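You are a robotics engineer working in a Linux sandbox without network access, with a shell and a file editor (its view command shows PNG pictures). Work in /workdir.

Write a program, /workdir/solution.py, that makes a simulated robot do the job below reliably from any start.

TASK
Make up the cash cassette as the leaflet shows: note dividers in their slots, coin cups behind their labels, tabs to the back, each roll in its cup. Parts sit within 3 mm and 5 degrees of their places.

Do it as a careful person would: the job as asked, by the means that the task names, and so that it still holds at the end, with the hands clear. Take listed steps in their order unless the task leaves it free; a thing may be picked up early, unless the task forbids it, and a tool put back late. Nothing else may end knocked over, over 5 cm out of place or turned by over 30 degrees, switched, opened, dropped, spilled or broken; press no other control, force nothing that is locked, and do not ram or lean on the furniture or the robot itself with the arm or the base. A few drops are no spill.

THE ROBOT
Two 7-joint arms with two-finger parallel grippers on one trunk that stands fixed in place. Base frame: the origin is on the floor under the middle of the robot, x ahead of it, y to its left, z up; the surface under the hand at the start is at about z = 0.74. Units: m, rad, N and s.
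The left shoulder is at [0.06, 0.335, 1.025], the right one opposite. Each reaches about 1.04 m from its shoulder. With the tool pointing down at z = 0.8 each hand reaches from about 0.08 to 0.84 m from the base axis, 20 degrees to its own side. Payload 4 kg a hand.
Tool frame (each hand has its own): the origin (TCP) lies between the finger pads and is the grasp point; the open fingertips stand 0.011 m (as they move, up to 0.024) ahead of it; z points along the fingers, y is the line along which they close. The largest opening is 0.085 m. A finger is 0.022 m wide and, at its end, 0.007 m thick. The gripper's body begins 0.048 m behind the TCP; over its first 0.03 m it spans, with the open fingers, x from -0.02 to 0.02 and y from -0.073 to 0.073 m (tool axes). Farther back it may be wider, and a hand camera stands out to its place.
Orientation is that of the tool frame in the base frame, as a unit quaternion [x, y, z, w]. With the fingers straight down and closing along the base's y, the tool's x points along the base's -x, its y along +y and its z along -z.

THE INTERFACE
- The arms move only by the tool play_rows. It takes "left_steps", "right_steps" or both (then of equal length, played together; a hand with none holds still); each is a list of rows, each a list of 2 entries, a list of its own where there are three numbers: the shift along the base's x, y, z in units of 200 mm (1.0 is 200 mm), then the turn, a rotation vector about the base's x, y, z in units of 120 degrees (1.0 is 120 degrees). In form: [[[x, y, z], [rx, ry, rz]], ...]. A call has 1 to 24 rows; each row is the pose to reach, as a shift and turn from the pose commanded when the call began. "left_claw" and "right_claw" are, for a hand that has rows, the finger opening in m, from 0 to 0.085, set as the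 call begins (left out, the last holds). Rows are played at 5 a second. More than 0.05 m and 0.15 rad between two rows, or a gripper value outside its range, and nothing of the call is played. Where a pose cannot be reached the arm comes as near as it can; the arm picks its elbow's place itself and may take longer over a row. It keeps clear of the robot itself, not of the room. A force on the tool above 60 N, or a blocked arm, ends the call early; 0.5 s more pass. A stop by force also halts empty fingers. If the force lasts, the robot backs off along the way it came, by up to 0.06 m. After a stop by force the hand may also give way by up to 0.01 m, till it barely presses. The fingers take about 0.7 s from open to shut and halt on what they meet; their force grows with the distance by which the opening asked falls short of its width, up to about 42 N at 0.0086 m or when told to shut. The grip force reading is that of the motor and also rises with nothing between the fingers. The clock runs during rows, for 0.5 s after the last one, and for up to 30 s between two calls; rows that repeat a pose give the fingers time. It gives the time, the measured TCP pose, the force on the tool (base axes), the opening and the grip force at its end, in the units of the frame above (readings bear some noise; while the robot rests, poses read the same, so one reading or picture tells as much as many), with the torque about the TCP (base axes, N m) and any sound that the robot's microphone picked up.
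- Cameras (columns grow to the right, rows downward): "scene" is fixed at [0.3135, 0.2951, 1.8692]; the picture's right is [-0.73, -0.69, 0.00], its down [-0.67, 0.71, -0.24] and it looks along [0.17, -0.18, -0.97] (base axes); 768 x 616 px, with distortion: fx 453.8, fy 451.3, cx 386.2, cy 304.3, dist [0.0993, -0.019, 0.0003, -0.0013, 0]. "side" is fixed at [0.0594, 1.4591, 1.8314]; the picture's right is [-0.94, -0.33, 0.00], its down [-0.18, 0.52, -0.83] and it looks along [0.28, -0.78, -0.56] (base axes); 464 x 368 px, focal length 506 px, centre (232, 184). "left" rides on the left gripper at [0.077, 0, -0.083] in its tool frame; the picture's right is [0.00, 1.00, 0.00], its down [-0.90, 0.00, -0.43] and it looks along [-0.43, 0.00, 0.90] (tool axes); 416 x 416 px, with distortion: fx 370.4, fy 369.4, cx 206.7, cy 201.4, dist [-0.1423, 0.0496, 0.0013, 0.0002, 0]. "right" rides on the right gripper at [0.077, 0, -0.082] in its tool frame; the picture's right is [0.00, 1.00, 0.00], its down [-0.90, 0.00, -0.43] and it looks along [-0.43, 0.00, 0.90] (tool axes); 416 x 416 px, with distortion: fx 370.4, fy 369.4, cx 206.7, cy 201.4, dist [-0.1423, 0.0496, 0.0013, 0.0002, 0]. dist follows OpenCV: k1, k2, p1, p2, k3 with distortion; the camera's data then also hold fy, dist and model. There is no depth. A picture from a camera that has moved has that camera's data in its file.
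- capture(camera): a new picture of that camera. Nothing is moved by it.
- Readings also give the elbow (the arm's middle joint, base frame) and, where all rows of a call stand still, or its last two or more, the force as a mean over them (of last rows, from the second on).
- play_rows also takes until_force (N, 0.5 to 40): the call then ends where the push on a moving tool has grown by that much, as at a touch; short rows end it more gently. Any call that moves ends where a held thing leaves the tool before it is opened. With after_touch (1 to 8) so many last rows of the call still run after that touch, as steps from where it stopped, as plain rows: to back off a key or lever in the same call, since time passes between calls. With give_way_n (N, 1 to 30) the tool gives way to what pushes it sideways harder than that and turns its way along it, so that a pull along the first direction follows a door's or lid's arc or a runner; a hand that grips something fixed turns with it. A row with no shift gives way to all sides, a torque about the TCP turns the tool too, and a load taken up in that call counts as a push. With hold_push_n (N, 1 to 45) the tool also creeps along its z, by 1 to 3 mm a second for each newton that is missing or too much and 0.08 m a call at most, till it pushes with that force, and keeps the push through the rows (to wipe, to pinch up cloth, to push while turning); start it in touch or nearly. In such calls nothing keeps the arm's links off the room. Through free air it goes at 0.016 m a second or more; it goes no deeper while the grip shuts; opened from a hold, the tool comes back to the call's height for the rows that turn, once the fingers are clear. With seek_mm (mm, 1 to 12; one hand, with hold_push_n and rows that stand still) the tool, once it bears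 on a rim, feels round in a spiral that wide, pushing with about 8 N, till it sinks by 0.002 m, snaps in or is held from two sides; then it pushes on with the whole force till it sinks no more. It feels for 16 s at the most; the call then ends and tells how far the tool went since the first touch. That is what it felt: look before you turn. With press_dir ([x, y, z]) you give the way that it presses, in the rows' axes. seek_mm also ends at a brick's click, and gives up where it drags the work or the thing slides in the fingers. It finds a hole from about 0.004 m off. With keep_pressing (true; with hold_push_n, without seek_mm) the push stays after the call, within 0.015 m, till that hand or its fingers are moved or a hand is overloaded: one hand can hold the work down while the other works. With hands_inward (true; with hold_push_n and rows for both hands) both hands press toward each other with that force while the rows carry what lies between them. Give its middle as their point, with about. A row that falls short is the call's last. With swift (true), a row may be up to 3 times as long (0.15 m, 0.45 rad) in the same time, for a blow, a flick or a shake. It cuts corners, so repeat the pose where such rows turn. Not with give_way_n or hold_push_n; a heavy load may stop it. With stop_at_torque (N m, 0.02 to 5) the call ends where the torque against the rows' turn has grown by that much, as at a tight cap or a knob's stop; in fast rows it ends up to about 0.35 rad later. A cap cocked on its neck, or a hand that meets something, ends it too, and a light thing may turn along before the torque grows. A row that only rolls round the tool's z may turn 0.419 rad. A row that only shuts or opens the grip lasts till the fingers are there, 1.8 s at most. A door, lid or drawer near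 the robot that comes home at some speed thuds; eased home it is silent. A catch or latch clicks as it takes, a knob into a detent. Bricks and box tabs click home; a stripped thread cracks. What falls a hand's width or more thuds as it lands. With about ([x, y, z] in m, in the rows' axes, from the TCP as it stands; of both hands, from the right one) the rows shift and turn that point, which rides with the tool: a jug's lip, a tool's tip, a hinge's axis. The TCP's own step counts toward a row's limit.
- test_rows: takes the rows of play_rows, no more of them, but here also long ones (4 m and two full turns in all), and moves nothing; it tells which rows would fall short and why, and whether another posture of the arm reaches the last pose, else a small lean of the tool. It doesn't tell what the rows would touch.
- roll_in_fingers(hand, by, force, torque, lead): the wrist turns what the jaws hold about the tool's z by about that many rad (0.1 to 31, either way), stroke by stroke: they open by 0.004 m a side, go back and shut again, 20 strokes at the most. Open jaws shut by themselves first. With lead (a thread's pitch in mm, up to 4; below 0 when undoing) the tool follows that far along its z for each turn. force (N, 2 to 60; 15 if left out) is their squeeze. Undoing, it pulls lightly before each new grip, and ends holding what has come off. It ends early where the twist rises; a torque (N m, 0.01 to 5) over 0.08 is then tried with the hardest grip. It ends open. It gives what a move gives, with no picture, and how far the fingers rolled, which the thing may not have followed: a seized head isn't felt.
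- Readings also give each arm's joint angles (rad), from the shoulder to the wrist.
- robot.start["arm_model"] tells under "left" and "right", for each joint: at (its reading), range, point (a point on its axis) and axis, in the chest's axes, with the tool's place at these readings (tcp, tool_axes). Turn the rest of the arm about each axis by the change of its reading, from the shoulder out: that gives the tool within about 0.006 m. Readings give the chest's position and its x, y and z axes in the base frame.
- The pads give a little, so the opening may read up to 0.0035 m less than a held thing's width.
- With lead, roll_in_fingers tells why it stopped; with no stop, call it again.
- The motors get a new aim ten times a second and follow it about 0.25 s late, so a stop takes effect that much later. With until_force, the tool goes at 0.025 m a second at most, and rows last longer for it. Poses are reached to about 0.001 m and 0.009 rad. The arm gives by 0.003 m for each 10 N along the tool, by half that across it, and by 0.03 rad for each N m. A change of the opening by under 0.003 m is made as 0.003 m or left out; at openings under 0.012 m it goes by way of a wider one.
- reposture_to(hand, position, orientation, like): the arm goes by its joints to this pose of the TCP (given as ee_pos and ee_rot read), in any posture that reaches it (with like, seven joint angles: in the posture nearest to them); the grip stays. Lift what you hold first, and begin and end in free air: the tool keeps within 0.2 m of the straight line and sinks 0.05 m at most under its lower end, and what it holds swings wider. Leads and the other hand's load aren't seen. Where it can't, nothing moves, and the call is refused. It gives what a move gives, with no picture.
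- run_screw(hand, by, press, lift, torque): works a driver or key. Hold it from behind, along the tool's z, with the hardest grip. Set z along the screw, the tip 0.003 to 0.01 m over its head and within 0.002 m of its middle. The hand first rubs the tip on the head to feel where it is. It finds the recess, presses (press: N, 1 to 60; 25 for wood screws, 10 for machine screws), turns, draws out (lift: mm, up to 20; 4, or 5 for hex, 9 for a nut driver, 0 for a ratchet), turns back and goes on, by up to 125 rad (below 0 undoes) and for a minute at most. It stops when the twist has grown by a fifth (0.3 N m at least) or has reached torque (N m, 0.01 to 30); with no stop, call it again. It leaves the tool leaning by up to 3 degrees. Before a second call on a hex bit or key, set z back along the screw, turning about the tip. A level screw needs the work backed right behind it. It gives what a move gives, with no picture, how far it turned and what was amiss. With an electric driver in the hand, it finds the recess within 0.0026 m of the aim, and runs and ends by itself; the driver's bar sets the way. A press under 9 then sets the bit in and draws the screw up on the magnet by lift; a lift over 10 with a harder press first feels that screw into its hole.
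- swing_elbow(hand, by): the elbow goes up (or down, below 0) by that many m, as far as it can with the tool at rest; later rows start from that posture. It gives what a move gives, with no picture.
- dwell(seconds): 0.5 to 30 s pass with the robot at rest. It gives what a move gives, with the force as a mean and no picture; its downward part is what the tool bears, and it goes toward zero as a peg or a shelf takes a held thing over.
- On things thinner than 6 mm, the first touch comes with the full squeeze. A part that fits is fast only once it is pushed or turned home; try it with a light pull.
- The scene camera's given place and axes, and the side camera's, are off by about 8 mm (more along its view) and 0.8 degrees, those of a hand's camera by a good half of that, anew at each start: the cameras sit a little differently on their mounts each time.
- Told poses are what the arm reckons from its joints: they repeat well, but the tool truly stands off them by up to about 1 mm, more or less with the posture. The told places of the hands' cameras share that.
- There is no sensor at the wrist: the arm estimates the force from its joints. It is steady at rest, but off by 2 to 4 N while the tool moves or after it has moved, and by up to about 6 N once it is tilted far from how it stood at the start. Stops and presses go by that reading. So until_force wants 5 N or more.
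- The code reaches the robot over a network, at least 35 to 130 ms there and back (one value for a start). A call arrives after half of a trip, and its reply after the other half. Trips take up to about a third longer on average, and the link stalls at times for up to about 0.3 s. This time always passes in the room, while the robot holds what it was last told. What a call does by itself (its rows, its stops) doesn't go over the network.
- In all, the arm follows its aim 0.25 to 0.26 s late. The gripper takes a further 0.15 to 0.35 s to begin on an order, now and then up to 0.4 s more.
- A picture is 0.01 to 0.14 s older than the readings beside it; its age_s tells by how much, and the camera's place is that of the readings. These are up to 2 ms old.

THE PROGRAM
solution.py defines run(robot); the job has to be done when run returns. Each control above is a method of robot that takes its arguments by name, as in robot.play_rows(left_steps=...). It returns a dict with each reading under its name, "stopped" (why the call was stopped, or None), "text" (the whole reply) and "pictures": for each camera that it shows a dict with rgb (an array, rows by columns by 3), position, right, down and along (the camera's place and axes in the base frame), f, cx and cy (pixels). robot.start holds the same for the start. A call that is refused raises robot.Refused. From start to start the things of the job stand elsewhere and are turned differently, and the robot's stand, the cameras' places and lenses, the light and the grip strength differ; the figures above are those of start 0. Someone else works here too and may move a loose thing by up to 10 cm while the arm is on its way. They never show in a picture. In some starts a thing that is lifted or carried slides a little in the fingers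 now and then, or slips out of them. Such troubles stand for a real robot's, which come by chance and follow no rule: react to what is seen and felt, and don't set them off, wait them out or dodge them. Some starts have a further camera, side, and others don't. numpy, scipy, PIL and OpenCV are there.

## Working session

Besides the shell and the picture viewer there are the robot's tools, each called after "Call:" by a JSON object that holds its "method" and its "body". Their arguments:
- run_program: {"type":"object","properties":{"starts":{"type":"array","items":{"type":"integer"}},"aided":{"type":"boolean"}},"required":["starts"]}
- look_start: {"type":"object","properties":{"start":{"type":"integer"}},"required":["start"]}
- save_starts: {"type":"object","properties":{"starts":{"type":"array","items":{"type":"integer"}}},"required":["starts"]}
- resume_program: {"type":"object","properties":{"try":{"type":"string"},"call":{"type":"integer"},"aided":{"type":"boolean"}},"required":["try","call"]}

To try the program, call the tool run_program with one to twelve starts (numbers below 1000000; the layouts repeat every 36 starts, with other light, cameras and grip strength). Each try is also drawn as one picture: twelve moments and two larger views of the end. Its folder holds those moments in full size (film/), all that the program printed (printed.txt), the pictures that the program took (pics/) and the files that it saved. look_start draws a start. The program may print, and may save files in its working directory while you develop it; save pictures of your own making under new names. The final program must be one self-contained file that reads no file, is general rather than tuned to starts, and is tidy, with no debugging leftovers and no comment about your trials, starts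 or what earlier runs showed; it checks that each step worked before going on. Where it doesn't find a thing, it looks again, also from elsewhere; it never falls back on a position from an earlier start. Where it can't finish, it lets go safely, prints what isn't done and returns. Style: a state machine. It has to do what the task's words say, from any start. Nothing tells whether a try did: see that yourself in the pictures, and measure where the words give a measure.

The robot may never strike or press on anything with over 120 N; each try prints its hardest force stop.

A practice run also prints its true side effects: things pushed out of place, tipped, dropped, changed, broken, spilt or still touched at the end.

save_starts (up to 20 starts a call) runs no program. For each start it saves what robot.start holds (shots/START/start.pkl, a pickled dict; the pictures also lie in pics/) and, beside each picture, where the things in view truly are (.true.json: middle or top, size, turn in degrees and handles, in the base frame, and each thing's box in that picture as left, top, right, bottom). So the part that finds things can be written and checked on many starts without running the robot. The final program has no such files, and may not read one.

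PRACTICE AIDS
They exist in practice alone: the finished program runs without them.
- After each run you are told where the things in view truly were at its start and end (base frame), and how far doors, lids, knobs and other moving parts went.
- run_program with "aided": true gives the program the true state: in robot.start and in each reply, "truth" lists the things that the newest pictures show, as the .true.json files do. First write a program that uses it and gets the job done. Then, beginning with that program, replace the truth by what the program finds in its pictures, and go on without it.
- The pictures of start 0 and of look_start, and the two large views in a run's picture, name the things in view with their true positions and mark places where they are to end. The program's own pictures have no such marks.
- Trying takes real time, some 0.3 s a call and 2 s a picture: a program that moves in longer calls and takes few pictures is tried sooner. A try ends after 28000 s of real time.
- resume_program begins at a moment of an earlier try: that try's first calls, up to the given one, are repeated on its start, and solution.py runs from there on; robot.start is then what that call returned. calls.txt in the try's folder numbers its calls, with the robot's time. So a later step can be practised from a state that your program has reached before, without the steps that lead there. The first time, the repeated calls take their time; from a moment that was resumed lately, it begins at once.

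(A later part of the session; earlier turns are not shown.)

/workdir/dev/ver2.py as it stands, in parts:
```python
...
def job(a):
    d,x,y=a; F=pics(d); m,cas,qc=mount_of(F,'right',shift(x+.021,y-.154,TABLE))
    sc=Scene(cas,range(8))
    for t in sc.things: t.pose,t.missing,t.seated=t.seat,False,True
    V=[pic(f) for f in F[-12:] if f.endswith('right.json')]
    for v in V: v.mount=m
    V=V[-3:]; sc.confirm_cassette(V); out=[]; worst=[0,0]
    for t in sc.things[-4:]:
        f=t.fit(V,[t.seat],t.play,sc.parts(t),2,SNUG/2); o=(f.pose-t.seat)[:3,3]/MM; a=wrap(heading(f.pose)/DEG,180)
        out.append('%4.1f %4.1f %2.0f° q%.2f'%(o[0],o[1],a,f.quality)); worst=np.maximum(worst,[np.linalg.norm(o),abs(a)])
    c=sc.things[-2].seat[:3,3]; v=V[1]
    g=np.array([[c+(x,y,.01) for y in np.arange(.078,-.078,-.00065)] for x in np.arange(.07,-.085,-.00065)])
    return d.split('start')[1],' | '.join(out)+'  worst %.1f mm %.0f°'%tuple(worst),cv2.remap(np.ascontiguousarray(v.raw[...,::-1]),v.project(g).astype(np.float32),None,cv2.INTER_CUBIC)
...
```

View /workdir/view/b.png

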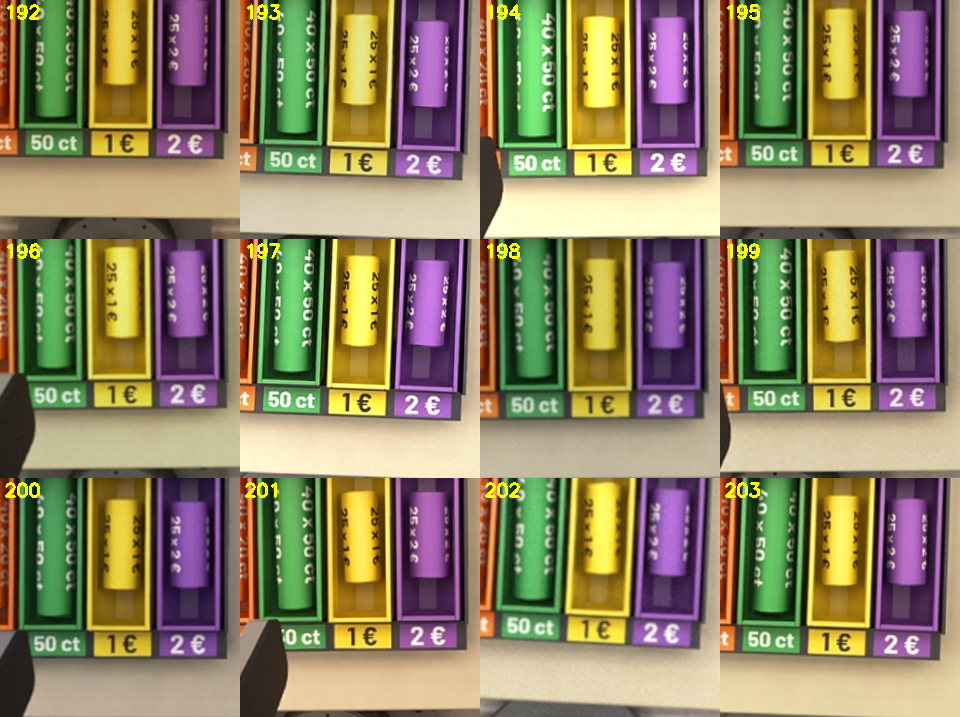

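View /workdir/view/a.png

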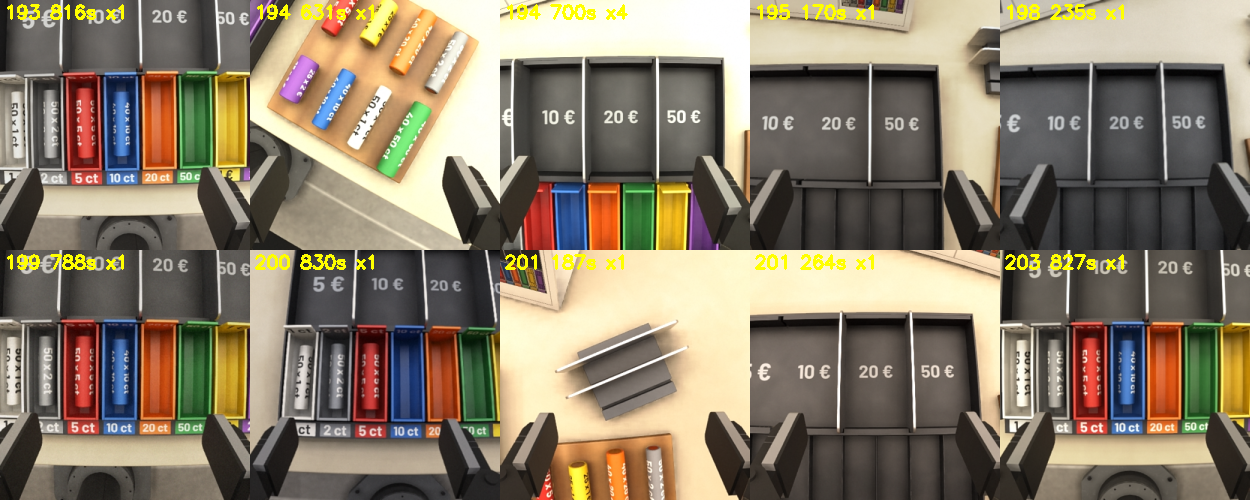

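```bash
cd /workdir/dev; export OMP_NUM_THREADS=1; sed -i 's/x+.021,y-.154/x+.071,y-.154/' ver2.py
python3 ver2.py 046 508,154 608,154 458,104 558,104 508,254 458,154 508,204 508,154 458,204 608,254 508,204 558,104
python3 ver2.py 047 508,254 558,154 458,154 508,154 508,154 608,154 508,254 508,54 508,204 508,104 608,204 608,154
```

```text
    20 ct | 50 ct | 1 euro | 2 euro
180 -0.4 -0.1  2° q0.80 |  0.4  0.4  0° q0.79 | -0.4 -0.4  2° q0.83 |  0.1  0.9  0° q0.80  worst 1.3 mm 2°
181  0.8  0.9  1° q0.85 |  0.6 -0.1  0° q0.72 |  0.1 -0.4  0° q0.88 | -0.6  1.2 -0° q0.73  worst 1.6 mm 1°
182  0.7  1.5 -1° q0.87 |  0.4  1.0  2° q0.84 | -0.1  0.6 -1° q0.86 | -0.6 -0.7 -0° q0.81  worst 1.7 mm 2°
183 -0.8 -0.2  0° q0.82 |  0.3  0.1 -1° q0.81 | -0.6  0.5  1° q0.83 |  0.8 -0.2 -2° q0.83  worst 1.2 mm 2°
184  0.5  0.2 -0° q0.83 | -0.8 -0.4  1° q0.73 |  0.4 -0.3  3° q0.76 |  0.3 -1.1  1° q0.85  worst 1.5 mm 3°
185 -1.4 -1.1  1° q0.89 | -0.1  0.6  1° q0.80 |  0.6 -0.3  2° q0.84 | -0.1 -0.5  1° q0.82  worst 1.9 mm 2°
186  1.9 -0.0  0° q0.84 | -0.1  0.5 -1° q0.73 |  0.2 -0.6  1° q0.87 | -0.0 -0.1  2° q0.78  worst 2.1 mm 2°
187 -1.2  0.7  1° q0.83 |  0.6 -0.2  1° q0.86 |  1.5  1.3  1° q0.79 | -1.1 -1.0  0° q0.75  worst 2.0 mm 1°
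188 -1.5 -1.2 -0° q0.93 |  0.8  0.2 -0° q0.76 | -1.5  0.7 -1° q0.86 | -0.2 -1.4  0° q0.76  worst 2.1 mm 1°
189  0.5  0.7  1° q0.90 |  1.0 -0.3  1° q0.87 | -0.2  0.4  0° q0.78 | -1.0  0.6  0° q0.87  worst 1.4 mm 1°
190  0.1  1.2 -1° q0.85 | -0.2  1.2  0° q0.76 | -0.2 -0.5  2° q0.83 | -0.3 -0.4  0° q0.83  worst 1.4 mm 2°
191  1.0  0.3  1° q0.82 |  1.2  0.1  1° q0.80 | -0.5 -0.1  1° q0.89 |  0.3 -1.4  0° q0.85  worst 1.6 mm 1°
    20 ct | 50 ct | 1 euro | 2 euro
192 -0.6 -0.1  0° q0.79 | -0.5 -0.0  0° q0.84 |  2.0  0.3 -0° q0.78 |  0.6 -0.4 -0° q0.79  worst 2.0 mm 0°
193 -0.5 -0.5  0° q0.63 | -0.2 -0.1  2° q0.81 |  1.1  1.6  0° q0.79 |  0.1  0.1  1° q0.79  worst 2.1 mm 2°
194 -0.4  0.1 -0° q0.88 | -0.0 -0.8 -0° q0.88 | -0.1  0.3 -0° q0.94 |  0.8 -0.3  0° q0.83  worst 1.2 mm 0°
195  0.6  1.0 -1° q0.90 |  0.6  0.3 -0° q0.82 | -0.3  0.1  1° q0.82 | -0.0 -1.2 -0° q0.85  worst 1.4 mm 1°
196 -0.4 -0.6  0° q0.90 |  0.4 -0.3 -0° q0.84 |  1.0 -1.2  0° q0.83 | -0.4  0.2  2° q0.80  worst 1.6 mm 2°
197  0.4  0.6  1° q0.89 |  1.1  0.9  1° q0.89 |  0.6  0.6 -0° q0.87 |  1.1  0.1 -2° q0.90  worst 1.6 mm 2°
198  0.2 -0.4  0° q0.76 |  0.6  0.1  2° q0.78 | -0.3 -0.5  0° q0.70 | -1.0  0.5 -1° q0.75  worst 1.4 mm 2°
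199 -0.8  0.7  0° q0.86 |  0.7  1.2  0° q0.80 |  0.7 -0.0  2° q0.81 |  1.7  0.2  0° q0.82  worst 1.9 mm 2°
200 -0.6  0.4  0° q0.86 |  1.0 -0.1 -0° q0.89 | -0.7  0.2 -1° q0.85 | -0.5 -0.6  0° q0.77  worst 1.4 mm 1°
201  0.3 -0.4 -0° q0.86 |  0.9  0.2  1° q0.79 | -0.8  0.1  2° q0.85 |  0.4 -1.1  0° q0.82  worst 1.5 mm 2°
202 -0.3  0.6 -0° q0.77 | -0.3  0.5  2° q0.83 |  0.2 -0.1  2° q0.70 | -0.2 -0.2  0° q0.68  worst 1.2 mm 2°
203  1.0 -1.1  0° q0.81 |  1.0 -0.5 -1° q0.79 |  0.8  0.0  1° q0.88 |  1.5 -0.1  1° q0.90  worst 2.0 mm 1°
```

View /workdir/view/b.png

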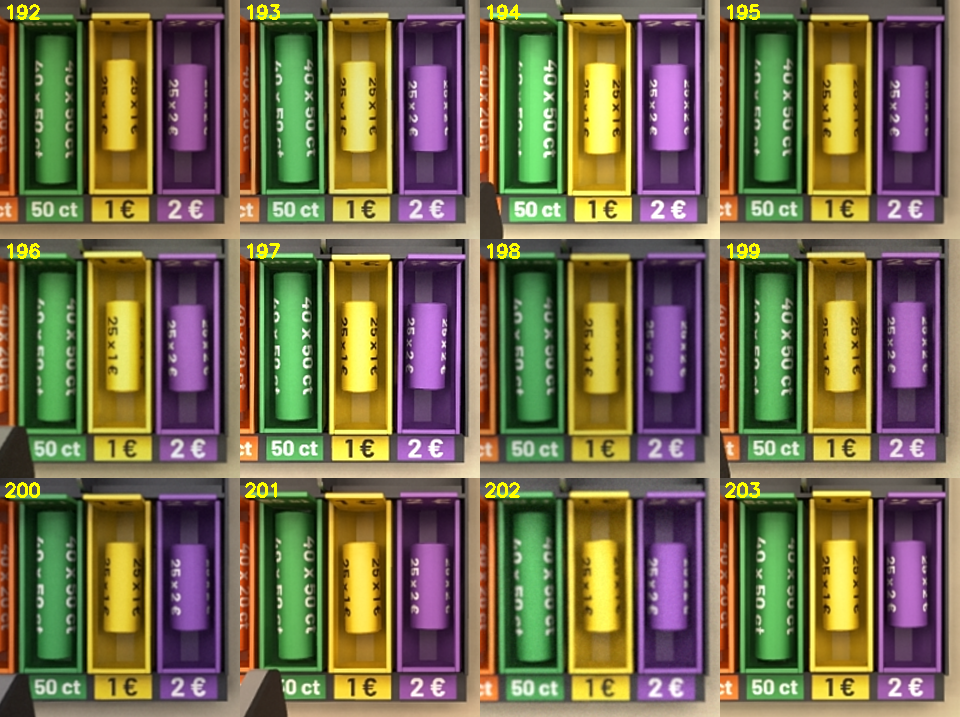

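```bash
cd /workdir; md5sum solution.py runs/047_start203/solution.py runs/045_start168/solution.py; grep -nE "open\(|truth|imread|imwrite|pickle|TODO" solution.py; grep -n "print(" solution.py | grep -v own_print; grep -nE "^(import|from)" solution.py
```

```text
269e34337c36a7d1da121d66eccd0ada  solution.py
269e34337c36a7d1da121d66eccd0ada  runs/047_start203/solution.py
269e34337c36a7d1da121d66eccd0ada  runs/045_start168/solution.py
2383:        print("Not done: " + ", ".join(undone) if undone else "The cassette is made up.")
12:import itertools
13:from dataclasses import dataclass, replace
14:from enum import Enum, auto
15:from functools import cached_property
17:import cv2
18:import numpy as np
19:from scipy.optimize import least_squares, linear_sum_assignment, minimize
20:from scipy.spatial.transform import Rotation
```

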